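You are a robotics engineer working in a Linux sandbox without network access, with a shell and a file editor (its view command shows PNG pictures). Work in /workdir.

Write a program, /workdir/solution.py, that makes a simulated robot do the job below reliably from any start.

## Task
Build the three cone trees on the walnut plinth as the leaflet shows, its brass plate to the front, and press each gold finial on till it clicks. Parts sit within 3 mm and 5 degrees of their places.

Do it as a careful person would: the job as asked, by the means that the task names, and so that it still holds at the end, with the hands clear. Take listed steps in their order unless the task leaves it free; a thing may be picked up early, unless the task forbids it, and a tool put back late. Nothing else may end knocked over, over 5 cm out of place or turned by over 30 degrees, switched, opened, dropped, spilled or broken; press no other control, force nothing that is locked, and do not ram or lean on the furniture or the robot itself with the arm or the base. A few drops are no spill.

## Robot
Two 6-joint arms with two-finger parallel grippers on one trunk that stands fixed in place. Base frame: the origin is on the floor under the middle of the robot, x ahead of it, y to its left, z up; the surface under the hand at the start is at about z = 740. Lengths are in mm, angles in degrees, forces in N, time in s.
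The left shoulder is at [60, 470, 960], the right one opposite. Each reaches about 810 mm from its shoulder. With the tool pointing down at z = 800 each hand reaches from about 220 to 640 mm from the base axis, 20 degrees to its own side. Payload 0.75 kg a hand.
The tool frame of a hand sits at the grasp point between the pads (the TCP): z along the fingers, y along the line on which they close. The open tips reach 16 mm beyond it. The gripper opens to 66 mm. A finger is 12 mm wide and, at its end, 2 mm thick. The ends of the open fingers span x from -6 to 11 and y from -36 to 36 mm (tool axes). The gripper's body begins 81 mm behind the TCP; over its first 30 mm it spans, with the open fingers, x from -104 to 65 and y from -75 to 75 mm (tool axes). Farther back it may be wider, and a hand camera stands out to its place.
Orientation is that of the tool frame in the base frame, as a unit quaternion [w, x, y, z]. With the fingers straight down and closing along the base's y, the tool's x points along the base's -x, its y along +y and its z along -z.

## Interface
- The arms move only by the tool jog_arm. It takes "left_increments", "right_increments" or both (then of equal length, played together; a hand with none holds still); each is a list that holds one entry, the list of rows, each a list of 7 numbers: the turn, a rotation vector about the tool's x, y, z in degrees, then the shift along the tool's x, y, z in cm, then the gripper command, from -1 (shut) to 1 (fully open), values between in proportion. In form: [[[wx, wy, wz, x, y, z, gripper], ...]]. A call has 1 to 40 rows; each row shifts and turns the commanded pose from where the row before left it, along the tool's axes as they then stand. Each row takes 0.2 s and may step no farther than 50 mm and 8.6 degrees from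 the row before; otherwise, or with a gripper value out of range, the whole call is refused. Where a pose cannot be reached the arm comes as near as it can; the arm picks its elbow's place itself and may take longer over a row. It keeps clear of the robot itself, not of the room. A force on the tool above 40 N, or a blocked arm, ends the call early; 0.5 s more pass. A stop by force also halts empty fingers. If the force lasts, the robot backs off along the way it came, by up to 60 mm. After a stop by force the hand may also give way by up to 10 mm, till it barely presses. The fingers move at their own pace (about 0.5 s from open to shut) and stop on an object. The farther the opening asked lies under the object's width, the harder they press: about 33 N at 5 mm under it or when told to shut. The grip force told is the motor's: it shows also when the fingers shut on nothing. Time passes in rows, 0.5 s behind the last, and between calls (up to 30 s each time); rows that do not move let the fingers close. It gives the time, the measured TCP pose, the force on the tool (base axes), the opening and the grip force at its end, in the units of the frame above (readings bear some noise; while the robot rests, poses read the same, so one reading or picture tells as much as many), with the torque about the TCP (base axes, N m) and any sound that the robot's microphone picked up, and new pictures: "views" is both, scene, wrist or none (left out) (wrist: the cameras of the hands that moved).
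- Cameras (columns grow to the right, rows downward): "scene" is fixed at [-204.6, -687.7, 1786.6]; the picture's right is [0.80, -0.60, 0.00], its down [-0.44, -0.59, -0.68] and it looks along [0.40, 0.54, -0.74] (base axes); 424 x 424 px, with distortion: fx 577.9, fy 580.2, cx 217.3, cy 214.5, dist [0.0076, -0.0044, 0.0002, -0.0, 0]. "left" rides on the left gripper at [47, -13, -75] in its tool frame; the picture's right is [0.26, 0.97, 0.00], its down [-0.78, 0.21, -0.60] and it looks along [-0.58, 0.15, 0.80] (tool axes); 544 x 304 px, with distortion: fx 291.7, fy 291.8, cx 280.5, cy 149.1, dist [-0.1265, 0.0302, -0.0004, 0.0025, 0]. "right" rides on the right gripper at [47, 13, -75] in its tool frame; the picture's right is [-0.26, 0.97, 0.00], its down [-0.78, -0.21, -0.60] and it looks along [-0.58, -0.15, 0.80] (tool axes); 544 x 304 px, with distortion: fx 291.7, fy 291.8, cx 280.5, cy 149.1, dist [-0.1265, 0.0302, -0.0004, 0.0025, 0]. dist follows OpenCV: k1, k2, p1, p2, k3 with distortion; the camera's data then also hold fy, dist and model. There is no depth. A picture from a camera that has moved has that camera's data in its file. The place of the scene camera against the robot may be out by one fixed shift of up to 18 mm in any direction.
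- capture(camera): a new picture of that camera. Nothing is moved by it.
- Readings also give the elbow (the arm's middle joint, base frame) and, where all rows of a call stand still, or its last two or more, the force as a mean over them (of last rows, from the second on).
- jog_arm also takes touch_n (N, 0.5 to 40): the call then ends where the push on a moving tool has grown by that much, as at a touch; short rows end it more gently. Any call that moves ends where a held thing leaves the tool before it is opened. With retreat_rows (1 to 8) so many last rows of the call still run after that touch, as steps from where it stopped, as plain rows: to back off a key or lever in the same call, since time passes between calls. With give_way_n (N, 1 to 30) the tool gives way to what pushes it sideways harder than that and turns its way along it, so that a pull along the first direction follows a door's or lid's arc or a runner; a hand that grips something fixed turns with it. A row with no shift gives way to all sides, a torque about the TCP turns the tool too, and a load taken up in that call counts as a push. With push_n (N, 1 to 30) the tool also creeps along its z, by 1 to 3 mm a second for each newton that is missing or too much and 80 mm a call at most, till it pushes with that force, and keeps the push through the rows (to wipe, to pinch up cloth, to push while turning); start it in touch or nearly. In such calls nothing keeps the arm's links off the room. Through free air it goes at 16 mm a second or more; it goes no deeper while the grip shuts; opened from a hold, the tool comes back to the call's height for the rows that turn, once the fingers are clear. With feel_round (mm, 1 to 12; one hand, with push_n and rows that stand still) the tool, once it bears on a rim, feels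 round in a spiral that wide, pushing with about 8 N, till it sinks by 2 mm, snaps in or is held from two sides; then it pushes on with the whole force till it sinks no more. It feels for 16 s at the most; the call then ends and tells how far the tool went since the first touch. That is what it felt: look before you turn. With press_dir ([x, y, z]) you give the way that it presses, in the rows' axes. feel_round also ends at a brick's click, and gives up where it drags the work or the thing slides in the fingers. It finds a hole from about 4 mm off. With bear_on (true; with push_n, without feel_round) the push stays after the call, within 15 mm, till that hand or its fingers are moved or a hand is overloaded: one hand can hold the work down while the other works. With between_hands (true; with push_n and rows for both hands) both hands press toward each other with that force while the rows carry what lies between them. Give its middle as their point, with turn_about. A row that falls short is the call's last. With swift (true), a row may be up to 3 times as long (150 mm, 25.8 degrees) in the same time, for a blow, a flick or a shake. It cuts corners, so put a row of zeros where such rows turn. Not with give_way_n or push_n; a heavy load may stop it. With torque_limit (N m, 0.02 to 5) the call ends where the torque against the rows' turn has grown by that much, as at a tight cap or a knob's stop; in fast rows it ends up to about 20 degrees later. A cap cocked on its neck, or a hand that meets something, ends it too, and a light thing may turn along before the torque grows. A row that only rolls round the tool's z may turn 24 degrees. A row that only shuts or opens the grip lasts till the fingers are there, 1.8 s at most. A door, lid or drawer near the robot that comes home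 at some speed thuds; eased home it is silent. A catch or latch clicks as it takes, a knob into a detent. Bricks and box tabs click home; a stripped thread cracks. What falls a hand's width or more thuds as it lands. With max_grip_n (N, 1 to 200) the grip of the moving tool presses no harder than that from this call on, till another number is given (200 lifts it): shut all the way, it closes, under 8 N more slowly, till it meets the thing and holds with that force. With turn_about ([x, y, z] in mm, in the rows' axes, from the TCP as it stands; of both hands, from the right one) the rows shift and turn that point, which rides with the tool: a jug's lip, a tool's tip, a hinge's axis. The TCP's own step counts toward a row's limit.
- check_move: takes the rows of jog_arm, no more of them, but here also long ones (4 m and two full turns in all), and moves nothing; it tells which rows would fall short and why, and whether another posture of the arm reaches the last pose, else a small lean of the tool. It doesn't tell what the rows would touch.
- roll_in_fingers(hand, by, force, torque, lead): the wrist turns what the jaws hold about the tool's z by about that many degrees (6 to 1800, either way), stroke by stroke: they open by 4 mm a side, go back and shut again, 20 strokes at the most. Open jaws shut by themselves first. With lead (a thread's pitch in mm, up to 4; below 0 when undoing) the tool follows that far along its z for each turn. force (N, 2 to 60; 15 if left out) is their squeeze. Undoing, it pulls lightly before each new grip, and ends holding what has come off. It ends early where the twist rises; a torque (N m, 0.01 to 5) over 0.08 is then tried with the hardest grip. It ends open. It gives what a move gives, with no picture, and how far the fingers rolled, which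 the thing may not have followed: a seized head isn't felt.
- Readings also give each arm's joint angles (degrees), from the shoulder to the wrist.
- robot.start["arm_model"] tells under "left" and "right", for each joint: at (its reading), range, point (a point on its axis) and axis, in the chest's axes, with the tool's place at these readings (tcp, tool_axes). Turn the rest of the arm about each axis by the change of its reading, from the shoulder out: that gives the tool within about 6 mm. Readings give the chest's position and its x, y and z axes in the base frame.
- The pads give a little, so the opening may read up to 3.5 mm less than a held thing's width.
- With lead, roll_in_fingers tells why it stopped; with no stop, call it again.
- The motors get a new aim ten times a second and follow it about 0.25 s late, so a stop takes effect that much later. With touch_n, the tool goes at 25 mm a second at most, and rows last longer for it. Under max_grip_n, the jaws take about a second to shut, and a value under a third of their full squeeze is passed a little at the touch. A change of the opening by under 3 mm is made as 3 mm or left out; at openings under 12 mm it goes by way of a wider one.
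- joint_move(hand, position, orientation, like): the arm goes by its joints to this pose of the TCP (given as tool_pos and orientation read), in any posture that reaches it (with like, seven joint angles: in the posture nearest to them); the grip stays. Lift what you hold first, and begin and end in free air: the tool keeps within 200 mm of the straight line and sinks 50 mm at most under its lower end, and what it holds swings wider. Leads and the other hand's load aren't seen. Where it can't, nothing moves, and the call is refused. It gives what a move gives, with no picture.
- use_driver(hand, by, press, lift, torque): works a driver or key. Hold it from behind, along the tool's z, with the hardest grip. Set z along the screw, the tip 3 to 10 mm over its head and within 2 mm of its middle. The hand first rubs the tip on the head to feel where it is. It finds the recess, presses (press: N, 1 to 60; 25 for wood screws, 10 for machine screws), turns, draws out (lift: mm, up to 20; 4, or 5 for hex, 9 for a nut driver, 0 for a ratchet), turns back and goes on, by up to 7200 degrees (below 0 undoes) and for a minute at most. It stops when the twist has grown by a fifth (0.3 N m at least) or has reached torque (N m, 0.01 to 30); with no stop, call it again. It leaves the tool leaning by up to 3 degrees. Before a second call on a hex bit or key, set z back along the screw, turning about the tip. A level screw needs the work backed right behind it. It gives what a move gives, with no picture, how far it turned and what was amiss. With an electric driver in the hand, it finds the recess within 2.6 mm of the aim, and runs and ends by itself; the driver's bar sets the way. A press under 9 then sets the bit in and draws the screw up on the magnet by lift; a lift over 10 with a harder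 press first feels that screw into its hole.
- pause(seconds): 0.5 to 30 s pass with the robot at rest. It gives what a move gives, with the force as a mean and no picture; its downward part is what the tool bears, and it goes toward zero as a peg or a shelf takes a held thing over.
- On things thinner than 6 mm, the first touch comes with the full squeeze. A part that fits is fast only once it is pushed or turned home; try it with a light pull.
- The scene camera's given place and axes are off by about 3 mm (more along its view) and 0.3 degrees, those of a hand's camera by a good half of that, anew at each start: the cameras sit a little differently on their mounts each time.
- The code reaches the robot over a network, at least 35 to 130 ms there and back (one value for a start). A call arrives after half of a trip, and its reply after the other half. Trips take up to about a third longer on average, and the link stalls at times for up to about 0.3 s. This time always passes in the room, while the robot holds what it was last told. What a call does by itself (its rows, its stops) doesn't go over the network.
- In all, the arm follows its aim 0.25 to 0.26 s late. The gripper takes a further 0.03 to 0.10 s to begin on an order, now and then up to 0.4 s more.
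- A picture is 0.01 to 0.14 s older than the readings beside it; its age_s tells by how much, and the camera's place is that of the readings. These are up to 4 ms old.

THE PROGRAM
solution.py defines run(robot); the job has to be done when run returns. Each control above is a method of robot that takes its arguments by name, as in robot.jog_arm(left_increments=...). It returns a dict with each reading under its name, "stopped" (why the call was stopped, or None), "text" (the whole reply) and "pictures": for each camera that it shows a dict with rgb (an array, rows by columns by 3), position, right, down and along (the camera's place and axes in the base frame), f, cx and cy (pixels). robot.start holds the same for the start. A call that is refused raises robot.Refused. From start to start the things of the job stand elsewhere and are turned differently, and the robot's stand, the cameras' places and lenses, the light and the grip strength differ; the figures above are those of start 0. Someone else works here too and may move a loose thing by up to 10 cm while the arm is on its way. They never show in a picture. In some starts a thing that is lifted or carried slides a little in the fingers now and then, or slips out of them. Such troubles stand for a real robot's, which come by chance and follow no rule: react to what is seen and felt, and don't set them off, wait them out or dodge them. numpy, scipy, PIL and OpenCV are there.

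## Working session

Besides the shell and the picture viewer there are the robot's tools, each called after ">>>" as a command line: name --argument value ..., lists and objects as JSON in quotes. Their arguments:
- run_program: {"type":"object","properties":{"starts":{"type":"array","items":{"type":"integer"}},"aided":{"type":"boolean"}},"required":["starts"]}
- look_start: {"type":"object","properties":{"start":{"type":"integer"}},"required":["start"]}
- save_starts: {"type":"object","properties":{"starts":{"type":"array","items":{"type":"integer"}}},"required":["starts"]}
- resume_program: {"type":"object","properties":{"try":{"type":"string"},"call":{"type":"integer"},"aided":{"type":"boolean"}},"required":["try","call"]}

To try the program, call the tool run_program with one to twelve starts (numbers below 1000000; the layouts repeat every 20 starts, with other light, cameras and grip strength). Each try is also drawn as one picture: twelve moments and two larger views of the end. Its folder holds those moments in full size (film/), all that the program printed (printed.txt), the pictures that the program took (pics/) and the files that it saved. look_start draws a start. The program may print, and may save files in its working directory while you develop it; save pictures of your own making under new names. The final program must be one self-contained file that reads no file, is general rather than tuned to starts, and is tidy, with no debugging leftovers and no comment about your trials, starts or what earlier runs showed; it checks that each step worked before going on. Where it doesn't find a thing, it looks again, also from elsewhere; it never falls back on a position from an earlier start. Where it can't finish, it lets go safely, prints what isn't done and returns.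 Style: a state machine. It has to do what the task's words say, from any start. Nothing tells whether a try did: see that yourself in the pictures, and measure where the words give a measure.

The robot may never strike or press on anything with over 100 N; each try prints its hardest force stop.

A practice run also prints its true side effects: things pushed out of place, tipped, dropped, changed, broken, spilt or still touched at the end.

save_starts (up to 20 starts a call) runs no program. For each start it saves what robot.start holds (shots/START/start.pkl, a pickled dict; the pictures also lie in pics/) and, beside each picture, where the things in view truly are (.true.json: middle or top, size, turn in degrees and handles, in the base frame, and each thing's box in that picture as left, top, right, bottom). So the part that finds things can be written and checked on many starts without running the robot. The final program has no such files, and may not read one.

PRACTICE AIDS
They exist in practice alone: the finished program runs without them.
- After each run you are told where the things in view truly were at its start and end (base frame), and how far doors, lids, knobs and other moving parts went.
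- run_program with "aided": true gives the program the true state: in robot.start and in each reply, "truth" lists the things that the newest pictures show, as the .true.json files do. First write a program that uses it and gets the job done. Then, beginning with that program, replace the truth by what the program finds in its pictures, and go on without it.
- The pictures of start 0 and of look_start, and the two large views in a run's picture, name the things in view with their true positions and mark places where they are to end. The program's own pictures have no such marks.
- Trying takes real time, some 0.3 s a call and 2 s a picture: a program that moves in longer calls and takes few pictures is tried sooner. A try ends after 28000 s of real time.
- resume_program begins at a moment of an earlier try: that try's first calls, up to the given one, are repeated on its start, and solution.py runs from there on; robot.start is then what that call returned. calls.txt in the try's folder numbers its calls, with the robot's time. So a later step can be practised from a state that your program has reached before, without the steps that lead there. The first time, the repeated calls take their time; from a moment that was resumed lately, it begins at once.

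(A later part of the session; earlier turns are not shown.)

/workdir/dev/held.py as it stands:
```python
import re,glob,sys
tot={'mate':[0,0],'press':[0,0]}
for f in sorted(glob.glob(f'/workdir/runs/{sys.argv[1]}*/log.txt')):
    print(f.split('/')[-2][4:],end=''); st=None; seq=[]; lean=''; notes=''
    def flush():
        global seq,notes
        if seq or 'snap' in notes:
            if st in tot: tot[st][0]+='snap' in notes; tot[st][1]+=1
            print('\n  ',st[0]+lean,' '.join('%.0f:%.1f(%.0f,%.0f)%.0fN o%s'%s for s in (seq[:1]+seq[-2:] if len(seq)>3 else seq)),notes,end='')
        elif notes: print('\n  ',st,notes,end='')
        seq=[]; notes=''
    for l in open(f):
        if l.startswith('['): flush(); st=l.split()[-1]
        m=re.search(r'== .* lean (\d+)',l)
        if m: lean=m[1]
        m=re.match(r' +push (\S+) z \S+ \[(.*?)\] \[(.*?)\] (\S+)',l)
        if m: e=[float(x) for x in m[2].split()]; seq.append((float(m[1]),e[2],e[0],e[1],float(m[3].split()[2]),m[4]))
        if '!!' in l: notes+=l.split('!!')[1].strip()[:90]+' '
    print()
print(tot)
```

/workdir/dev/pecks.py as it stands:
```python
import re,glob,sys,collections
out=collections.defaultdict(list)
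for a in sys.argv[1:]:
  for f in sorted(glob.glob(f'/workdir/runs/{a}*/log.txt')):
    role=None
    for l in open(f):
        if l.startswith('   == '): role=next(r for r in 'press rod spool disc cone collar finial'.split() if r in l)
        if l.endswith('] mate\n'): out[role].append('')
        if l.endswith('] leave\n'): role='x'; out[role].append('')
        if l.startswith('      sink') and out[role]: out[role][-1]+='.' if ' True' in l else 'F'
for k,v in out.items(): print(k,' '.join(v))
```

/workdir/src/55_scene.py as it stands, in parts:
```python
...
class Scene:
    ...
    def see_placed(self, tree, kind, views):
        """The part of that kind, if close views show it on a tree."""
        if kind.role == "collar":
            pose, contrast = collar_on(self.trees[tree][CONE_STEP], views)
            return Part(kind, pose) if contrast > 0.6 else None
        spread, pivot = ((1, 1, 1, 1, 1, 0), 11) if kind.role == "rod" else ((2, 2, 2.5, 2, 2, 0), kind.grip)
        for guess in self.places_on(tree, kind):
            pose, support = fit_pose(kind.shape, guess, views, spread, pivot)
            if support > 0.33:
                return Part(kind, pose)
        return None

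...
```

```bash
cd /workdir && cat src/10_geometry.py src/20_arm.py src/25_gripper.py src/30_view.py
```

```text
"""Builds three cone trees on a plinth, in the leaflet's order, and presses their finials home.

The hands' cameras first survey the table; the holes that show in those pictures calibrate both arms.
Each part is then measured, picked up, threaded onto its tree and inspected. Job, at the end of this
file, is the state machine. Lengths are in mm, angles in degrees, forces in N.
"""

import contextlib
import copy
import dataclasses
import functools
import itertools

import numpy as np
import cv2
from scipy.optimize import least_squares
from scipy.sparse.csgraph import dijkstra
from scipy.spatial import ConvexHull
from scipy.spatial.transform import Rotation

UP = np.array([0.0, 0.0, 1.0])


# ----------------------------------------------------------------------------- geometry

def turn(vector):
    """Rotation matrix of a rotation vector in degrees."""
    return Rotation.from_rotvec(np.radians(vector)).as_matrix()


def turn_of(matrix):
    """Rotation vector, in degrees, of a rotation matrix."""
    return np.degrees(Rotation.from_matrix(matrix).as_rotvec())


def about(axis, degrees):
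    """Rotation matrices about a coordinate axis (0, 1 or 2)."""
    a = np.radians(np.asarray(degrees, float))
    i, j = (axis + 1) % 3, (axis + 2) % 3
    m = np.zeros(a.shape + (3, 3))
    m[..., axis, axis] = 1
    m[..., i, i] = m[..., j, j] = np.cos(a)
    m[..., j, i] = np.sin(a)
    m[..., i, j] = -np.sin(a)
    return m


def unit(v):
    return v / (np.linalg.norm(v, axis=-1, keepdims=True) + 1e-12)


def angle_between(a, b):
    return float(np.degrees(np.arccos(np.clip(unit(a) @ unit(b), -1, 1))))


def frame_of(axis):
    """A rotation whose z is the given axis."""
    x = np.cross([0.0, 1.0, 0.0], axis) if abs(axis[2]) > 0.7 else np.cross(axis, UP)
    x = unit(x)
    return np.column_stack([x, np.cross(axis, x), axis])


def heading(degrees):
    a = np.radians(degrees)
    return np.stack([np.cos(a), np.sin(a), np.zeros_like(a)], -1)


def attitude(azimuth, lean):
    """Tool pointing down, then leant by `lean` so that the fingers point toward `azimuth`."""
    return about(2, azimuth) @ about(1, 180.0 - np.asarray(lean, float))


class Solid:
    """A convex body, given by its corners."""

    def __init__(self, corners):
        hull = ConvexHull(np.asarray(corners, float))
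        self.corners = hull.points[hull.vertices]
        self.planes = np.unique(np.round(hull.equations, 5), axis=0)

    def distance(self, points):
        """Signed distance of points, never overestimated."""
        return (points @ self.planes[:, :3].T + self.planes[:, 3]).max(-1)

    def blocks(self, eye, points, grow=0.0):
        """Which of the sight lines from eye to the points pass through the body."""
        start = self.planes[:, :3] @ eye + self.planes[:, 3] - grow
        rate = (points - eye) @ self.planes[:, :3].T
        t = -start / np.where(np.abs(rate) < 1e-9, 1e-9, rate)
        enter = np.where(rate < 0, t, 0.0).max(-1)
        leave = np.where(rate >= 0, t, 1.0).min(-1)
        return np.maximum(enter, 0.0) < np.minimum(leave, 1.0)


def box(xs, ys, zs):
    return np.array([[x, y, z] for x in xs for y in ys for z in zs], float)


# ----------------------------------------------------------------------------- the arms

UPPER_ARM = np.array([59.55, 0.0, 300.0])
UPPER_BEND = np.degrees(np.arctan2(UPPER_ARM[0], UPPER_ARM[2]))
FOREARM = 300.0
WRIST_TO_TCP = 199.7
JOINT_LOW = np.array([-150.0, -95.0, 14.0, -115.0, 16.0, -168.0])
JOINT_HIGH = np.array([150.0, 66.0, 160.0, 115.0, 118.0, 168.0])
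JOINT_LEVERS = np.array([9.0, 9.0, 7.0, 3.5, 4.0, 2.5])
# What a calibration holds: joint offsets, shift and tilt of the shoulder, turn and shift of
# the camera on its mount, and the sag of the wrist under the gripper's weight.
CAL_START = np.array([0.0] * 17 + [0.3])
CAL_SPREAD = np.array([1, .5, .5, 3, 2, 3, 5, 5, 8, .3, .3, .15, .15, .15, 1.3, 1.3, 1.3, .15])


class Kinematics:
    """One arm: where its motors say the tool is, and where it truly is once calibrated."""

    def __init__(self, side):
        self.side = side
        self.shoulder = np.array([60.0, -470.0 * side, 960.0])
        self.cal = CAL_START.copy()
        self.mount = None

    def chain(self, q):
        """Elbow, wrist, forearm frame and tool rotation for joint angles."""
        s = self.side
        upper = about(2, s * q[..., 0]) @ about(1, q[..., 1])
        elbow = self.shoulder + upper @ UPPER_ARM
        fore = upper @ about(1, q[..., 2]) @ about(2, s * q[..., 3])
        tool = fore @ about(1, q[..., 4]) @ about(2, s * q[..., 5])
        return elbow, elbow + FOREARM * fore[..., 2], fore, tool

    def read_pose(self, q):
        _, wrist, _, tool = self.chain(q)
        return tool, wrist + WRIST_TO_TCP * tool[..., 2]

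    def read_joints(self, rot, pos):
        """Inverse of read_pose; NaN where the pose is out of reach."""
        w = pos - WRIST_TO_TCP * rot[..., 2] - self.shoulder
        d, a, b = np.linalg.norm(w, axis=-1), np.linalg.norm(UPPER_ARM), FOREARM
        azimuth = np.degrees(np.arctan2(w[..., 1], w[..., 0]))
        slope = np.degrees(np.arctan2(np.hypot(w[..., 0], w[..., 1]), w[..., 2]))
        with np.errstate(invalid="ignore"):
            upper = slope - np.degrees(np.arccos((a * a + d * d - b * b) / (2 * a * d)))
            fore = slope + np.degrees(np.arccos((b * b + d * d - a * a) / (2 * b * d)))
        upper = upper - UPPER_BEND
        m = np.swapaxes(about(2, azimuth) @ about(1, fore), -1, -2) @ rot
        roll = np.degrees(np.arctan2(m[..., 1, 2], m[..., 0, 2]))
        pitch = np.degrees(np.arccos(np.clip(m[..., 2, 2], -1, 1)))
        spin = np.degrees(np.arctan2(m[..., 2, 1], -m[..., 2, 0]))
        s = self.side
        return np.stack([s * azimuth, upper, fore - upper, s * roll, pitch, s * spin], -1)

    def joint_errors(self, q, cal):
        _, _, fore, tool = self.chain(q)
        moment = np.cross(tool @ np.array([-0.16, 0.0, 0.72]), -UP)
        axes = np.stack([self.side * fore[..., 2], fore[..., 1], self.side * tool[..., 2]], -2)
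        sag = cal[17] * (axes @ moment[..., None])[..., 0]
        return cal[:6] + np.concatenate([np.zeros_like(sag), sag], -1)

    def pose(self, q, cal=None):
        """True rotation and position of the tool."""
        cal = self.cal if cal is None else cal
        rot, pos = self.read_pose(q + self.joint_errors(q, cal))
        tilt = about(0, cal[9]) @ about(1, cal[10])
        return tilt @ rot, (pos - self.shoulder) @ tilt.T + self.shoulder + cal[6:9]

    def joints(self, rot, pos):
        """Inverse of pose; NaN where the pose is out of reach or near a joint's limit."""
        tilt = about(0, self.cal[9]) @ about(1, self.cal[10])
        pos = (pos - self.shoulder - self.cal[6:9]) @ tilt + self.shoulder
        q = self.read_joints(tilt.T @ rot, pos)
        q = q - self.joint_errors(q - self.cal[:6], self.cal)
        allowed = ((q > JOINT_LOW) & (q < JOINT_HIGH)).all(-1)
        return np.where(allowed[..., None], q, np.nan)

    def lens(self, cal=None):
        """True rotation and position of the camera in the tool's axes."""
        cal = self.cal if cal is None else cal
        return self.mount[0] @ turn(cal[11:14]), self.mount[1] + cal[14:17]

    def camera(self, q, cal=None):
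        """True rotation and position of the camera."""
        (rot, pos), (lens_rot, lens_pos) = self.pose(q, cal), self.lens(cal)
        return rot @ lens_rot, pos + rot @ lens_pos

    def joints_of(self, view):
        """The joint angles at which a picture was taken, from its camera's given place."""
        rot = view.rot @ self.mount[0].T
        return self.read_joints(rot, view.eye - rot @ self.mount[1])


@functools.lru_cache(maxsize=None)
def gripper_solids(opening, side):
    """The gripper as convex bodies in the tool's axes: the fingers first, then the body."""
    half = opening / 2
    bodies = []
    for s in (1, -1):
        sections = [((-1, 8), 0, 2, 16.5), ((-8, 12), 0, 9, 0), ((-24, 25), 3.5, 29, -35), ((-29, 29), 5, 29, -50)]
        bodies.append(np.vstack([box(xs, (s * (half + a), s * (half + b)), (z,)) for xs, a, b, z in sections]))
    bodies += [box((-22, 21), (s * (half - 4), s * (half + 29)), (-73, -52)) for s in (1, -1)]
    bodies.append(box((-25, 23), (-75, 75), (-100, -73)))
    bodies.append(box((-40, 12), (-16, 16), (-135, -85)))
    bodies.append([[x, y, z] for x, z in ((-104, -96), (-64, -113), (-74, -135), (-112, -118), (-40, -135))
                   for y in (-22, 22)])
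    bodies.append(box((23, 64), (13 * side - 11, 13 * side + 11), (-93, -71)))
    bodies.append(np.vstack([40 * heading(np.arange(0, 360, 45.0)) + z * UP for z in (-135, -230)]))
    return [Solid(corners) for corners in bodies]


@functools.lru_cache(maxsize=None)
def gripper_points(opening, side):
    """Points spread over the gripper's outside: those of the fingers, and those of the body."""
    solids, groups = gripper_solids(opening, side), []
    for solid in solids:
        triangles = solid.corners[ConvexHull(solid.corners).simplices]
        shares = np.array([[a, b, 24 - a - b] for a in range(25) for b in range(25 - a)]) / 24
        points = (shares @ triangles).reshape(-1, 3)
        points = points[np.unique(np.floor(points / 10), axis=0, return_index=True)[1]]
        points = points[np.min([other.distance(points) for other in solids], 0) > -1]
        groups.append(np.vstack([solid.corners, points]))
    return np.vstack(groups[:2]), np.vstack(groups[2:])


# ----------------------------------------------------------------------------- pictures

GAMMA = 2.2


def sample(image, uv):
    """Bilinear look-up of an image at pixel positions of any shape."""
    flat = uv.reshape(-1, 2).astype(np.float32)
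    count = len(flat)
    padded = np.zeros((count // 1024 + 1, 1024, 2), np.float32)
    padded.reshape(-1, 2)[:count] = flat
    out = cv2.remap(image, padded, None, cv2.INTER_LINEAR, borderMode=cv2.BORDER_REPLICATE)
    return out.reshape((-1,) + image.shape[2:])[:count].reshape(uv.shape[:-1] + image.shape[2:])


class View:
    """A picture with the place of its camera and of the grippers that may hide things in it."""

    def __init__(self, picture):
        self.rgb = np.ascontiguousarray(picture["rgb"])
        self.size = np.array(self.rgb.shape[1::-1], float)
        self.focal = np.array([picture["f"], picture.get("fy", picture["f"])], float)
        self.centre = np.array([picture["cx"], picture["cy"]], float)
        self.dist = np.array(picture.get("dist", np.zeros(5)), float)
        axes = np.column_stack([picture["right"], picture["down"], picture["along"]])
        self.rot = Rotation.from_matrix(axes).as_matrix()
        self.eye = np.array(picture["position"], float)
        self.screens = []
        self.light = cv2.GaussianBlur((self.rgb.astype(np.float32) / 255) ** GAMMA, (0, 0), 0.6)
        self.grey = self.light.mean(2)
        self.level = cv2.GaussianBlur(self.grey, (0, 0), 2.5) + 0.012

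    def pixels(self, local):
        """Pixels of points given in the camera's axes; far outside for points it cannot see."""
        z = np.maximum(local[..., 2], 1e-3)
        x, y = np.clip(local[..., 0] / z, -1.6, 1.6), np.clip(local[..., 1] / z, -1.6, 1.6)
        k1, k2, p1, p2, k3 = self.dist
        r = x * x + y * y
        gain = 1 + r * (k1 + r * (k2 + r * k3))
        u = x * gain + 2 * p1 * x * y + p2 * (r + 2 * x * x)
        v = y * gain + 2 * p2 * x * y + p1 * (r + 2 * y * y)
        uv = np.stack([u, v], -1) * self.focal + self.centre
        return np.where(local[..., 2:] > 5, uv, -1e4)

    def project(self, points):
        return self.pixels((points - self.eye) @ self.rot)

    def rays(self, uv):
        matrix = np.array([[self.focal[0], 0, self.centre[0]], [0, self.focal[1], self.centre[1]], [0, 0, 1]])
        xy = cv2.undistortPoints(np.asarray(uv, float).reshape(-1, 1, 2), matrix, self.dist)[:, 0]
        return unit(np.column_stack([xy, np.ones(len(xy))])) @ self.rot.T

    def inside(self, uv, border=3.0):
        return ((uv >= border) & (uv <= self.size - 1 - border)).all(-1)

    def sees(self, points, border=3.0):
        """Which points lie in the picture with no gripper before them."""
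        seen = self.inside(self.project(points), border)
        for rot, pos, solids in self.screens:
            eye, local = (self.eye - pos) @ rot, (points - pos) @ rot
            for solid in solids:
                seen &= ~solid.blocks(eye, local, 0.8)
        return seen


class HandView(View):
    """A picture of a hand's camera, placed by the arm's calibration."""

    def __init__(self, picture, kin, opening):
        super().__init__(picture)
        self.kin, self.q, self.opening = kin, kin.joints_of(self), opening
        self.place()

    def place(self):
        self.rot, self.eye = self.kin.camera(self.q)
        self.tool = self.kin.pose(self.q)
        self.screens = [(*self.tool, gripper_solids(round(self.opening), self.kin.side)[:2])]

    def past(self, solid, rot=np.eye(3), pos=np.zeros(3)):
        """The same picture, with a body that hides what lies behind it."""
        view = copy.copy(self)
        view.screens = self.screens + [(rot, pos, [solid])]
        return view

    def from_tool(self):
        """The same picture, placed in the tool's axes."""
        view = copy.copy(self)
        view.rot, view.eye = self.kin.lens()
        view.screens = [(np.eye(3), np.zeros(3), solids) for _, _, solids in self.screens]
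        return view
```

```bash
cd /workdir && python3 dev/pecks.py 047; echo; python3 dev/pecks.py 031 037 038 039; echo; python3 dev/held.py 047 | tail -45
```

```text
rod ... ... ... FFFFFF... FF... ..F ... ... ... ... FF... ... ... F... ... ... ... ... ... ... ... ... ... FF... ... ... ... ... ... ..F FF... ..F ... ... FF... ...
spool .... .... ...F .F... .F... .... .... .... .F... ...F .F... .FFF... .... .... .... .... .... ...F .F... .... .... .FFFF..F .F... .... .... .... .... .... .... .... .... .... .F... .... .... ....
disc .... ...F ...F .... .... ...F .... .... .... .... .... ...F .... .F... .... ...F .... .FF... .... .... .... .FFFFFFF ...F .... .... .... .... ...F .FFF..F .... .F... .... .FF..F .... .... .... ...F
cone .. .. .. .. .. .. .. .. .. .. .. .. .. .. .. .. .. .. .. .. .. .. .. .. .. .. .. .. .. .. .. .. .. .. .. ..
collar .. .. .. .. .. .. .. .. .. .. .. .. .. .. .. .. .. .. .. .. .. .. .. .. .. .. .. .. .. .. .. .. .. .. .. ..
finial .. .. .. .. .. .. .. .. .. .. .. .. .. .. .. .. .. .. .. .. .. .. .. .. .. .. .. .. .. .. .. .. .. .. .. ..
x .F .. .F .. .. .. .. ..

rod ... F... ..F FF... ... ... ... FF... ..F FF... ... ... ... ... ... ... ..F ... FF... FF... ... ... ... ... ... FFFFFFF FFFFFFF FFFFFFF FFFFFFF FFFFF... ..F ... ... ... ... ... ... ... ... ... ... ... ... F ... ... ... ... ... ... ... ..F ... ... ... F... FF.F FF... ... FF... F... ... FF... ... ... ... ... ... ... ... ... ..F ... ... ..F FF... ... ...
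spool .F... .... .... .... ...F .... .... .... .... .... .... ...F .... .... .... .... .... .FFF... .F... .... .... .... .... .... .F... .... .F... .F... .F..F .... .... .... .... .... .... .... .... .... .... .... .... ...F .F... .F... .... .... .... .F..F
disc .... ...F .... .... .FF..F .FF... .FFF..F .... .... .F... .FF..F .... ...F .... ...F .FF..F .... .... ...F ...F .... .... .FF..F ...F .... ...F .... ...F .... .FF... .... .... ...F ...F ...F ...F .... .FFF ...F ...F .... .FF... .... .F..F .... .F..F .FFF..F ...F ...F
cone .. .. .. .. .. .. .. .. .. .. .. .. .. .. .. .. .. .. .. .. .. .. .. .. .F .. .. .. .. .. .. .. .. .. .. .. .. .. .. .. .. .. .. .. .. .. .. ..
collar .. .. .. .. .. .. .. .. .. .. .. .. .. .. .. .. .. .. .. .. .. .. .. .. .. .. .. .. .. .. .. .. .. .. .. .. .. .. .. .. .. .. .. .. .. .. .. ..
finial .. .. .. .. .. .. F.. .. .. .. .. .. .. .. .. .. .. .. .. .. .. .. .. ..  FFFFFF.F FFFFFF.. .. .. .. .. .. .. .. .. .. .. .. .. .. .. .. .. .. .. .. .. .. .. .. .. .. .. .. .. .. .. .. .. .. ..
x .. .. FFFFFFF FFFFF... .. .F .. .. .F .. .F ..

start123
   m25 2:1.1(0,1)7N o21.3 3:0.4(0,1)13N o21.3 819 None ['heard: snap'] 
   m45 2:1.5(1,1)4N o21.9 3:1.2(1,0)8N o21.9 850 None ['heard: snap'] 
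   m10 2:1.1(1,-0)9N o21.9 10:3.6(1,-5)16N o21.6 12:-0.5(-2,-7)13N o21.3 
   p0 2:0.8(1,0)11N o65.9 15:0.3(-0,-2)4N o65.9 901 None ['heard: snap'] 
start124
   m25 2:0.9(-2,-0)1N o21.9 8:1.7(0,-4)13N o21.9 9:0.9(-0,-5)12N o21.7 771 None ['heard: snap'] 
   m10 2:0.8(0,1)6N o21.9 4:1.0(1,2)11N o21.9 6:0.4(1,0)12N o21.7 807 None ['heard: snap'] 
   m55 2:0.7(-2,0)6N o21.3 6:0.7(-7,1)13N o21.3 8:-0.6(-8,0)15N o21.3 842 None ['heard: snap'] 
start125
   m18 2:1.2(1,2)11N o21.8 12:-1.6(0,-6)14N o21.1 14:-9.9(-0,-7)12N o20.8 
   p1 2:1.4(1,0)4N o66.0 15:-0.0(-0,2)2N o66.0 785 None ['heard: snap'] 
   m45 2:1.8(0,1)6N o22.1 3:2.5(1,1)12N o22.1 4:2.3(0,-0)11N o22.1 818 None ['heard: snap'] 
   m10 2:1.8(-1,-0)4N o21.9 9:4.6(0,-3)13N o21.8 10:1.1(0,-4)13N o21.1 
   p0 2:0.6(1,-2)3N o66.0 15:-0.8(1,-3)5N o66.0 867 None ['heard: snap'] 
start126
   m45 2:1.4(-0,1)9N o22.0 6:2.8(0,-1)15N o22.0 8:2.2(-0,-3)12N o22.0 749 None ['heard: snap'] 
   m18 2:1.2(-0,1)7N o21.4 3:1.7(0,1)9N o21.4 4:0.2(0,1)12N o21.2 782 None ['heard: snap'] 
   m10 2:1.0(-0,0)6N o21.1 15:2.6(-1,-7)18N o21.1 16:-2.4(-3,-8)18N o21.6 822 None ['heard: snap'] 
start127
   m10 2:0.5(-1,-1)2N o21.2 15:-0.0(-4,-3)18N o21.2 16:-2.4(-5,-3)20N o21.2 891 None ['heard: snap'] 
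   m55 2:1.6(-1,0)4N o21.2 4:2.4(-3,1)7N o21.2 6:2.0(-4,-0)10N o21.2 926 None ['heard: snap'] 
   m35 2:1.0(-0,0)2N o21.2 4:1.6(-1,0)9N o21.2 6:1.2(-2,-0)11N o21.2 958 None ['heard: snap'] 
start128
   m45 2:2.3(-2,2)6N o22.1 9:2.7(-2,-3)15N o22.1 10:-8.5(-3,-6)10N o19.2 
   p1 2:0.6(-0,1)4N o66.0 15:-1.1(0,2)6N o66.0 856 None ['heard: snap'] 
   m10 2:0.7(-1,1)6N o21.1 10:-0.9(-4,-1)15N o21.1 12:-5.1(-5,-3)13N o21.1 
   p0 2:1.5(-1,2)10N o66.0 15:0.6(-3,1)8N o66.0 964 None ['heard: snap'] 
   m35 2:1.2(-0,0)5N o21.8 9:0.2(-5,-2)13N o21.8 10:-3.6(-5,-3)15N o21.6 
   p11 2:1.2(0,1)12N o65.8 15:0.3(-0,-1)7N o65.8 1013 None ['heard: snap'] 
start129
   m18 2:0.7(1,1)7N o21.2 4:0.5(2,1)13N o21.2 6:-0.8(1,-0)10N o21.2 837 None ['heard: snap'] 
   m35 2:0.8(1,0)9N o21.2 12:1.0(1,-7)18N o21.2 14:-10.5(-0,-9)14N o19.1 
   p4 2:0.3(-0,-0)9N o65.9 15:-0.1(-1,-0)9N o65.9 20:-0.7(-2,-0)5N o65.9 892 None ['heard: snap'] 
   m25 2:1.0(1,-0)6N o21.2 3:0.1(-0,1)6N o21.2 943 None ['heard: snap'] 
start130
   m25 2:0.9(-0,-1)1N o22.0 10:2.0(-1,-5)14N o22.0 12:1.0(-1,-6)13N o21.6 793 None ['heard: snap'] 
   m10 2:0.5(0,2)8N o21.2 12:-0.1(1,-4)17N o21.2 14:-1.3(0,-5)17N o21.2 830 None ['heard: snap'] 
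   m45 2:0.5(-0,1)6N o22.0 14:-0.0(-7,-4)18N o22.0 15:-5.1(-7,-6)16N o22.0 
   p5 2:0.7(-1,0)6N o65.9 15:-0.5(-3,0)4N o65.9 883 None ['heard: snap'] 
start132
   m10 2:0.4(-1,1)4N o21.3 12:0.7(-1,-2)20N o21.3 14:-0.4(-2,-3)16N o21.3 788 None ['heard: snap'] 
   m35 2:0.4(-0,-1)7N o21.3 9:-0.9(-4,-4)16N o21.3 10:-2.2(-5,-6)15N o21.3 823 None ['heard: snap'] 
   m55 2:0.4(-1,1)8N o21.3 3:-0.4(-3,2)10N o21.3 858 None ['heard: snap'] 
{'mate': [25, 36], 'press': [11, 11]}
```

```bash
cd /workdir && sed -i 's/return Part(kind, pose) if contrast > 0.6 else None/return Part(kind, pose) if contrast > 0.5 else None/' src/55_scene.py && cat src/35_shape.py src/37_parts.py src/40_fit.py src/42_holes.py
```

```text
# ----------------------------------------------------------------------------- turned shapes

FAR = 30.0


class Shape:
    """A part turned about its z axis. The profile (radius, height) runs anticlockwise.

    Its smooth corners show only as outlines, its ragged ones give no edge to go by."""

    GRID = 0.25

    def __init__(self, profile, smooth=(), ragged=()):
        self.profile = np.array(profile, float)
        self.smooth, self.ragged = set(smooth), set(ragged)
        self.radius, self.height = self.profile.max(0)
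        step = np.roll(self.profile, -1, 0) - self.profile
        self.normals = unit(np.column_stack([step[:, 1], -step[:, 0]]))
        cells = np.ceil(np.array([self.radius, self.height]) / self.GRID).astype(int) + 5
        mask = np.zeros(cells[::-1], np.uint8)
        cv2.fillPoly(mask, [np.round(self.profile / self.GRID + [0, 2]).astype(np.int32)], 1)
        self.filled = cv2.erode(mask, np.ones((3, 3), np.uint8)) > 0
        self.outline = self.profile[1:-1]
        solid = np.vstack([[0, 0], self.outline, [0, self.height]])
        mask = np.ones((2 * int(self.height + 2 * FAR), 2 * int(self.radius + FAR)), np.uint8)
        cv2.fillPoly(mask, [np.round(2 * (solid + [0, FAR])).astype(np.int32)], 0)
        self.gaps = cv2.distanceTransform(mask, cv2.DIST_L2, 5) / 2

    def distance(self, radius, height):
        """How far points lie outside the shape with its bore filled in, up to FAR."""
        rows, cols = self.gaps.shape
        return self.gaps[np.clip(2 * (height + FAR) + 0.5, 0, rows - 1).astype(int),
                         np.minimum(2 * radius + 0.5, cols - 1).astype(int)]

    def surface(self, spacing=9.0):
        """Points spread over the outside."""
        points = []
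        for (r, z), (r2, z2) in zip(self.outline, np.vstack([self.outline[1:], [0, self.height]])):
            for t in np.arange(0, 1, spacing / max(np.hypot(r2 - r, z2 - z), spacing)):
                radius = r + t * (r2 - r)
                around = heading(np.linspace(0, 360, int(7 * radius / spacing) + 3, endpoint=False))
                points.append(radius * around + (z + t * (z2 - z)) * UP)
        return np.vstack(points + [self.height * UP])

    def unhidden(self, points, eye):
        """Which points of its surface the shape itself leaves in sight."""
        steps = np.arange(0.7, min(2.5 * self.radius + 15, 90), 0.9)
        walk = points[:, None] + unit(eye - points)[:, None] * steps[:, None]
        rows, cols = self.filled.shape
        r = np.minimum(np.hypot(walk[..., 0], walk[..., 1]) / self.GRID + 0.5, cols - 1).astype(int)
        z = np.clip(walk[..., 2] / self.GRID + 2.5, 0, rows - 1).astype(int)
        return ~self.filled[z, r].any(1)

    def edges(self, eye, spacing):
        """Points and tangents of the rims and outlines seen from the eye."""
        reach, bearing = np.hypot(eye[0], eye[1]) + 1e-9, np.degrees(np.arctan2(eye[1], eye[0]))
        points, tangents = [], []
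        count = len(self.profile)
        for i, (r, z) in enumerate(self.profile):
            r2, z2 = self.profile[(i + 1) % count]
            if r > 0 and i not in self.ragged:
                n = int(np.clip(2 * np.pi * r / spacing, 16, 64))
                around = heading(bearing + (np.arange(n) + 0.5) * 360 / n)
                if i in self.smooth:
                    facing = self.normals[[i - 1, i]] @ [around @ eye - r, np.full(n, eye[2] - z)]
                    around = around[facing[0] * facing[1] < 0]
                points.append(r * around + z * UP)
                tangents.append(np.cross(UP, around))
            nr, nz = self.normals[i]
            cosine = (r - nz * (eye[2] - z) / nr) / reach if nr > 0.05 else 2.0
            if abs(cosine) < 1 and not self.ragged & {i, i + 1}:
                n = int(np.clip(np.hypot(r2 - r, z2 - z) / spacing, 1, 40))
                t = ((np.arange(n) + 0.5) / n)[:, None]
                for sign in (1, -1):
                    out = heading(bearing + sign * np.degrees(np.arccos(cosine)))
                    a, b = r * out + z * UP, r2 * out + z2 * UP
                    points.append(a + t * (b - a))
                    tangents.append(np.tile(unit(b - a), (n, 1)))
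        points, tangents = np.concatenate(points), np.concatenate(tangents)
        keep = self.unhidden(points, eye)
        return points[keep], tangents[keep]


class Oblong:
    """The rim of a level face, as a shape whose axis runs along the face's middle."""

    def __init__(self, width, length):
        self.radius, self.height = width / 2, length

    def edges(self, eye, spacing):
        corners = box((-self.radius, self.radius), (0,), (0, self.height))[[0, 1, 3, 2]]
        sides = np.roll(corners, -1, 0) - corners
        counts = (np.linalg.norm(sides, axis=1) / spacing).astype(int)
        points = [corner + np.linspace(0.02, 0.98, n)[:, None] * side for corner, side, n in zip(corners, sides, counts)]
        return np.vstack(points), np.repeat(unit(sides), counts, 0)


# ----------------------------------------------------------------------------- the parts

TENON_LENGTH = 11.2


def rod_shape(length):
    shoulder = length - TENON_LENGTH
    return Shape([(0, 0), (3.7, 0), (4.95, 1.3), (4.95, shoulder - 0.9), (4.05, shoulder), (2.95, shoulder),
                  (2.95, length - 1.2), (1.7, length), (0, length)], smooth=(1, 2, 4, 6))


def disc_shape(radius):
    return Shape([(5.5, 0), (radius, 0), (radius, 3.2), (radius - 6.5, 3.2), (radius - 6.5, 8), (11, 8), (11, 20),
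                  (5.5, 20)])


def cone_shape(radius, height):
    return Shape([(radius - 2, 0), (radius, 0), (8.4, height + 0.9), (6.5, height + 0.9)])


SPOOL = Shape([(5.5, 0.8), (16.8, 0), (16.8, 3.1), (15, 4.8), (15, 29.8), (16.8, 31.5), (16.8, 34.6), (5.5, 33.7)])
COLLAR = Shape([(21.2, 3.2), (22, 3.2), (25.3, 7), (22, 17), (18, 19)], ragged=(2, 3))
FINIAL = Shape([(3.2, 0), (7.6, 0), (9.9, 3), (11.25, 6.5), (11.5, 10.5), (11.3, 14.5), (9.6, 18.3), (5, 23.1), (0, 30.6)],
               smooth=range(1, 8))
HOLE = Shape([(0, 0), (5.4, 0), (0, 0.01)])
TENON = Shape([(0, 0), (2.95, 0), (2.95, 10), (1.7, TENON_LENGTH), (0, TENON_LENGTH)], smooth=(2,))
ROD_TOP = rod_shape(60)
PLINTH_FACE = Oblong(89.3, 319.2)
BALL = 11.0
BALL_SHAPE = Shape([(11.3 * np.sin(a), BALL - BALL * np.cos(a)) for a in np.linspace(0, np.pi, 9)], smooth=range(9))


@dataclasses.dataclass(eq=False)
class Kind:
    """What a part looks like, how it is held and how high above the plinth its foot belongs."""

    name: str
    role: str
    shape: Shape
    rings: tuple
    seat: float
    grip: float
    depth: float
    width: float
    opening: float
    force: float
    taper: float = 0.0

    def lying(self, spot, azimuth):
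        """The pose of such a part on its side, with its middle over a spot on the floor."""
        axis = unit(heading(azimuth) - self.taper * UP)
        foot = spot - self.shape.height / 2 * axis * [1, 1, 0]
        return Pose(foot + self.shape.radius / np.hypot(1, self.taper) * UP, axis)


def rod(name, length):
    return Kind(name, "rod", rod_shape(length), (), -22.0, max(44, length - 132), 7, 9.9, 32, 200)


def disc(name, radius):
    return Kind(name, "disc", disc_shape(radius), ((radius, 3), (11, 20), (5.3, 20)), 34.0, 19.5, 9, 22, 42, 200)


def cone(name, radius, height):
    rings = ((radius, 3), (8.5, height), (6.5, height))
    return Kind(name, "cone", cone_shape(radius, height), rings, 37.2, height - 22, 8, 31.5, 52, 19, 0.235)


def collar(cone_height):
    return Kind("collar", "collar", COLLAR, ((19, 20), (25, 3)), cone_height - 21.3, 12, 9, 50.5, 66, 25)


def finial(cone_height):
    return Kind("finial", "finial", FINIAL, ((11.8, 11),), cone_height + 39.0, 12, 10, 22.5, 44, 200)


SPOOL_KIND = Kind("spool", "spool", SPOOL, ((17, 34), (5.3, 34)), 0.0, 32, 8, 34, 54, 200)
# The leaflet: its steps in order, each with the trees from the robot's right to its left.
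LEAFLET = [
    [rod("short rod", 151.5), rod("long rod", 191.5), rod("medium rod", 171.5)],
    [SPOOL_KIND] * 3,
    [disc("small disc", 29), disc("large disc", 39), disc("medium disc", 34)],
    [cone("brocade cone", 27.5, 80), cone("paisley cone", 37.5, 120), cone("striped cone", 32.5, 100)],
    [collar(80), collar(120), collar(100)],
    [finial(80), finial(120), finial(100)],
]
CONE_STEP, FINIAL_STEP = 3, 5


class Part:
    def __init__(self, kind, pose):
        self.kind, self.pose = kind, pose

    def stands(self):
        return self.pose.axis[2] > 0.7

    def middle(self):
        return self.pose.at(self.kind.shape.height / 2)

    def top(self):
        return self.pose.at(self.kind.shape.height)

    def surface(self):
        return self.kind.shape.surface() @ frame_of(self.pose.axis).T + self.pose.foot

    def bounds(self):
        ends = np.array([self.pose.foot, self.top()])
        girth = self.kind.shape.radius * np.sqrt(np.maximum(1 - self.pose.axis ** 2, 0))
        return ends.min(0) - girth, ends.max(0) + girth

    def distance(self, points):
        offsets = points - self.pose.foot
        height = offsets @ self.pose.axis
        radius = np.sqrt(np.maximum((offsets ** 2).sum(-1) - height ** 2, 0))
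        return self.kind.shape.distance(radius, height)


class Block:
    """A box that the hands keep away from."""

    def __init__(self, middle, size, rot=np.eye(3)):
        self.middle, self.half, self.rot = np.array(middle, float), np.array(size) / 2, rot

    def bounds(self):
        reach = np.abs(self.rot) @ self.half
        return self.middle - reach, self.middle + reach

    def beyond(self, points):
        """How far points lie outside each pair of faces."""
        return np.abs((points - self.middle) @ self.rot) - self.half

    def distance(self, points):
        return np.linalg.norm(np.maximum(self.beyond(points), 0), axis=-1)


# ----------------------------------------------------------------------------- fitting edges

class Pose:
    """Where a turned part is: the middle of its foot, and its axis."""

    def __init__(self, foot, axis=UP):
        self.foot = np.array(foot, float)
        self.axis = unit(np.array(axis, float))

    def at(self, height):
        return self.foot + height * self.axis

    def moved(self, rot, pos):
        return Pose(rot @ self.foot + pos, rot @ self.axis)

    def within(self, rot, pos):
        return Pose((self.foot - pos) @ rot, self.axis @ rot)

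    def stepped(self, step, pivot):
        """Shifted by step[:3] and turned by step[3:] (degrees) about the point at that height."""
        axis = turn(step[3:]) @ self.axis
        return Pose(self.at(pivot) + step[:3] - pivot * axis, axis)


class Trace:
    """The picture's edges across the curves of a model."""

    def __init__(self, view, points, tangents, pivot, axis, window):
        uv = view.project(points)
        along = unit(view.project(points + 0.05 * tangents) - uv)
        across = along[:, ::-1] * [1, -1]
        shift = np.stack([((view.project(points + 0.05 * e) - uv) * across).sum(1) for e in np.eye(3)], 1) / 0.05
        self.jacobian = np.hstack([shift, np.radians(np.cross(points - pivot, shift))])
        self.swelling = (unit(np.cross(axis, np.cross(points - pivot, axis))) * shift).sum(1, keepdims=True)
        self.offsets = np.arange(-np.ceil(window), np.ceil(window) + 0.1, 0.5)
        reach = np.arange(-np.ceil(window) - 1, np.ceil(window) + 1.1, 0.5)
        line = uv[:, None] + reach[:, None] * across[:, None]
        before, on, after = (sample(view.light, line + k * along[:, None]) for k in (-1.0, 0.0, 1.0))
        mean = (before + on + after) / 3
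        slope = np.linalg.norm(mean[:, 2:] - mean[:, :-2], axis=-1)
        aslant = np.linalg.norm(after - before, axis=-1)[:, 1:-1] / 2
        contrast = np.maximum(slope - 1.3 * aslant, 0)[:, 1:-1] / sample(view.level, line[:, 2:-2])
        self.strength = contrast ** 2 / (contrast ** 2 + 0.15 ** 2)
        low, mid, high = slope[:, :-2], slope[:, 1:-1], slope[:, 2:]
        self.peaks = np.where((mid >= low) & (mid > high), self.strength, 0.0)
        self.peak_at = self.offsets + np.clip(0.25 * (high - low) / np.maximum(2 * mid - low - high, 1e-6), -0.3, 0.3)

    def scores(self, steps):
        """Summed edge strength for each trial step of the model."""
        index = np.rint((steps @ self.jacobian.T - self.offsets[0]) * 2).astype(int)
        padded = np.pad(self.strength, ((0, 0), (1, 1)))
        return padded[np.arange(len(padded)), np.clip(index + 1, 0, padded.shape[1] - 1)].sum(1)

    def pulls(self, step, sigma):
        """For each point the likeliest edge's offset, and its weight."""
        likely = self.peaks * np.exp(-0.5 * ((self.peak_at - (self.jacobian @ step[:6])[:, None]) / sigma) ** 2)
        rows, best = np.arange(len(likely)), likely.argmax(1)
        return self.peak_at[rows, best], likely[rows, best]


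def visible_edges(view, shape, pose, spacing_px=2.5):
    """The shape's edge points and tangents in the room that the view should show."""
    frame = frame_of(pose.axis)
    distance = np.linalg.norm(pose.at(shape.height / 2) - view.eye)
    points, tangents = shape.edges((view.eye - pose.foot) @ frame, spacing_px * distance / view.focal[0])
    points, tangents = points @ frame.T + pose.foot, tangents @ frame.T
    keep = view.sees(points)
    return points[keep], tangents[keep]


def traces_of(shape, pose, views, pivot, spread):
    """A trace for each view that shows the shape, as wide as the spread calls for."""
    traces = []
    for view in views:
        middle = pose.at(shape.height / 2)
        scale = view.focal[0] / np.linalg.norm(middle - view.eye)
        if view.inside(view.project(middle), -scale * max(shape.radius, shape.height / 2)):
            points, tangents = visible_edges(view, shape, pose)
            play = spread[:3].max() + np.radians(spread[3:].max()) * max(shape.radius, shape.height - pivot, pivot)
            if len(points) >= 8:
                traces.append(Trace(view, points, tangents, pose.at(pivot), pose.axis, min(3 + 2.5 * play * scale, 80)))
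    return traces


def fit_pose(shape, guess, views, spread, pivot=0.0):
    """Lays a shape on the pictures' edges. Gives its pose and the share of its edges found.

    spread is how far the guess may be off: three shifts, and three turns about the point at
    the pivot's height. Edges may all show a little outside or inside the shape."""
    spread = np.array(spread, float) + 1e-3
    traces = traces_of(shape, guess, views, pivot, spread)
    count = sum(len(trace.jacobian) for trace in traces)
    if count < 20:
        return guess, 0.0
    noise = np.random.default_rng(0).normal(size=(1200, 6)) * spread
    best = np.zeros((1, 6))
    for width in (1.2, 0.4, 0.15, 0.06):
        steps = np.vstack([best, np.resize(best, noise.shape) + width * noise])
        scores = sum(trace.scores(steps) for trace in traces) / count - 0.006 * ((steps / spread) ** 2).sum(1)
        best = steps[np.argsort(-scores)[:12]]
    total, firmness = best[0], np.append(spread, 0.15) ** -2
    for sigmas in ((2.0, 1.4, 1.0), (1.0, 0.8, 0.8)):
        traces = traces_of(shape, guess.stepped(total, pivot), views, pivot, np.zeros(6))
        if not traces:
            return guess, 0.0
        jacobian, step = np.vstack([np.hstack([trace.jacobian, trace.swelling]) for trace in traces]), np.zeros(7)
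        for sigma in sigmas:
            offsets, weights = np.hstack([trace.pulls(step, sigma) for trace in traces])
            weighed = jacobian.T * weights
            step = np.linalg.solve(weighed @ jacobian + np.diag(firmness), weighed @ offsets - firmness * [*total, 0])
        total = total + step[:6]
    return guess.stepped(total, pivot), float(weights.mean())


def best_fit(shape, guesses, views, spread, pivot):
    return max((fit_pose(shape, guess, views, spread, pivot) for guess in guesses), key=lambda fit: fit[1])


# ----------------------------------------------------------------------------- holes

RING = heading(np.arange(0, 360, 11.25))
HOLE_RADIUS = 5.4


def trace_hole(view, uv, area):
    """Fits a level circle's outline to a dark spot; gives its middle and its radius per mm of range."""
    spot = view.eye + view.rays(uv)[0]
    spokes = view.project(view.eye + 300 * (spot - view.eye) + RING) - uv
    gain = np.sqrt(area / np.pi / abs(np.linalg.det(spokes[[0, 8]])))
    steps = np.linspace(0.4, 1.6, 25)
    basis = np.column_stack([np.ones(len(RING)), RING[:, :2]])
    for _ in range(3):
        levels = sample(view.grey, uv + gain * steps[:, None] * spokes[:, None])
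        rise = np.maximum(np.diff(levels, axis=1), 0) ** 3 + 1e-9
        edge = rise @ (steps[1:] + steps[:-1]) / 2 / rise.sum(1)
        fit = np.linalg.lstsq(basis, edge, rcond=None)[0]
        uv, gain = uv + gain * fit[1:] @ spokes[[0, 8]], gain * fit[0]
    dark, light = levels[:, :4].mean(), np.percentile(levels[:, 14:].max(1), 15)
    if np.std(edge - basis @ fit) > 0.085 or dark > 0.45 * light:
        return None
    return uv, gain / 300


def dark_holes(view):
    """Pixels and angular radii of the round, dark, upward holes in a picture."""
    around = cv2.morphologyEx(view.grey, cv2.MORPH_CLOSE, cv2.getStructuringElement(cv2.MORPH_ELLIPSE, (25, 25)))
    holes = []
    for share in (0.15, 0.3, 0.45):
        _, _, stats, centres = cv2.connectedComponentsWithStats((view.grey < share * around - 0.001).astype(np.uint8), 4)
        for (_, _, width, height, area), uv in zip(stats, centres):
            if not (10 < area < 450 and area > 0.55 * width * height and max(width, height) < 2.2 * min(width, height)):
                continue
            if not view.inside(uv, max(width, height)) or view.rays(uv)[0, 2] > -0.5:
                continue
            if any(np.linalg.norm(uv - known) < 4 for known, _ in holes):
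                continue
            hole = trace_hole(view, uv, area)
            if hole is not None:
                holes.append(hole)
    return holes
```

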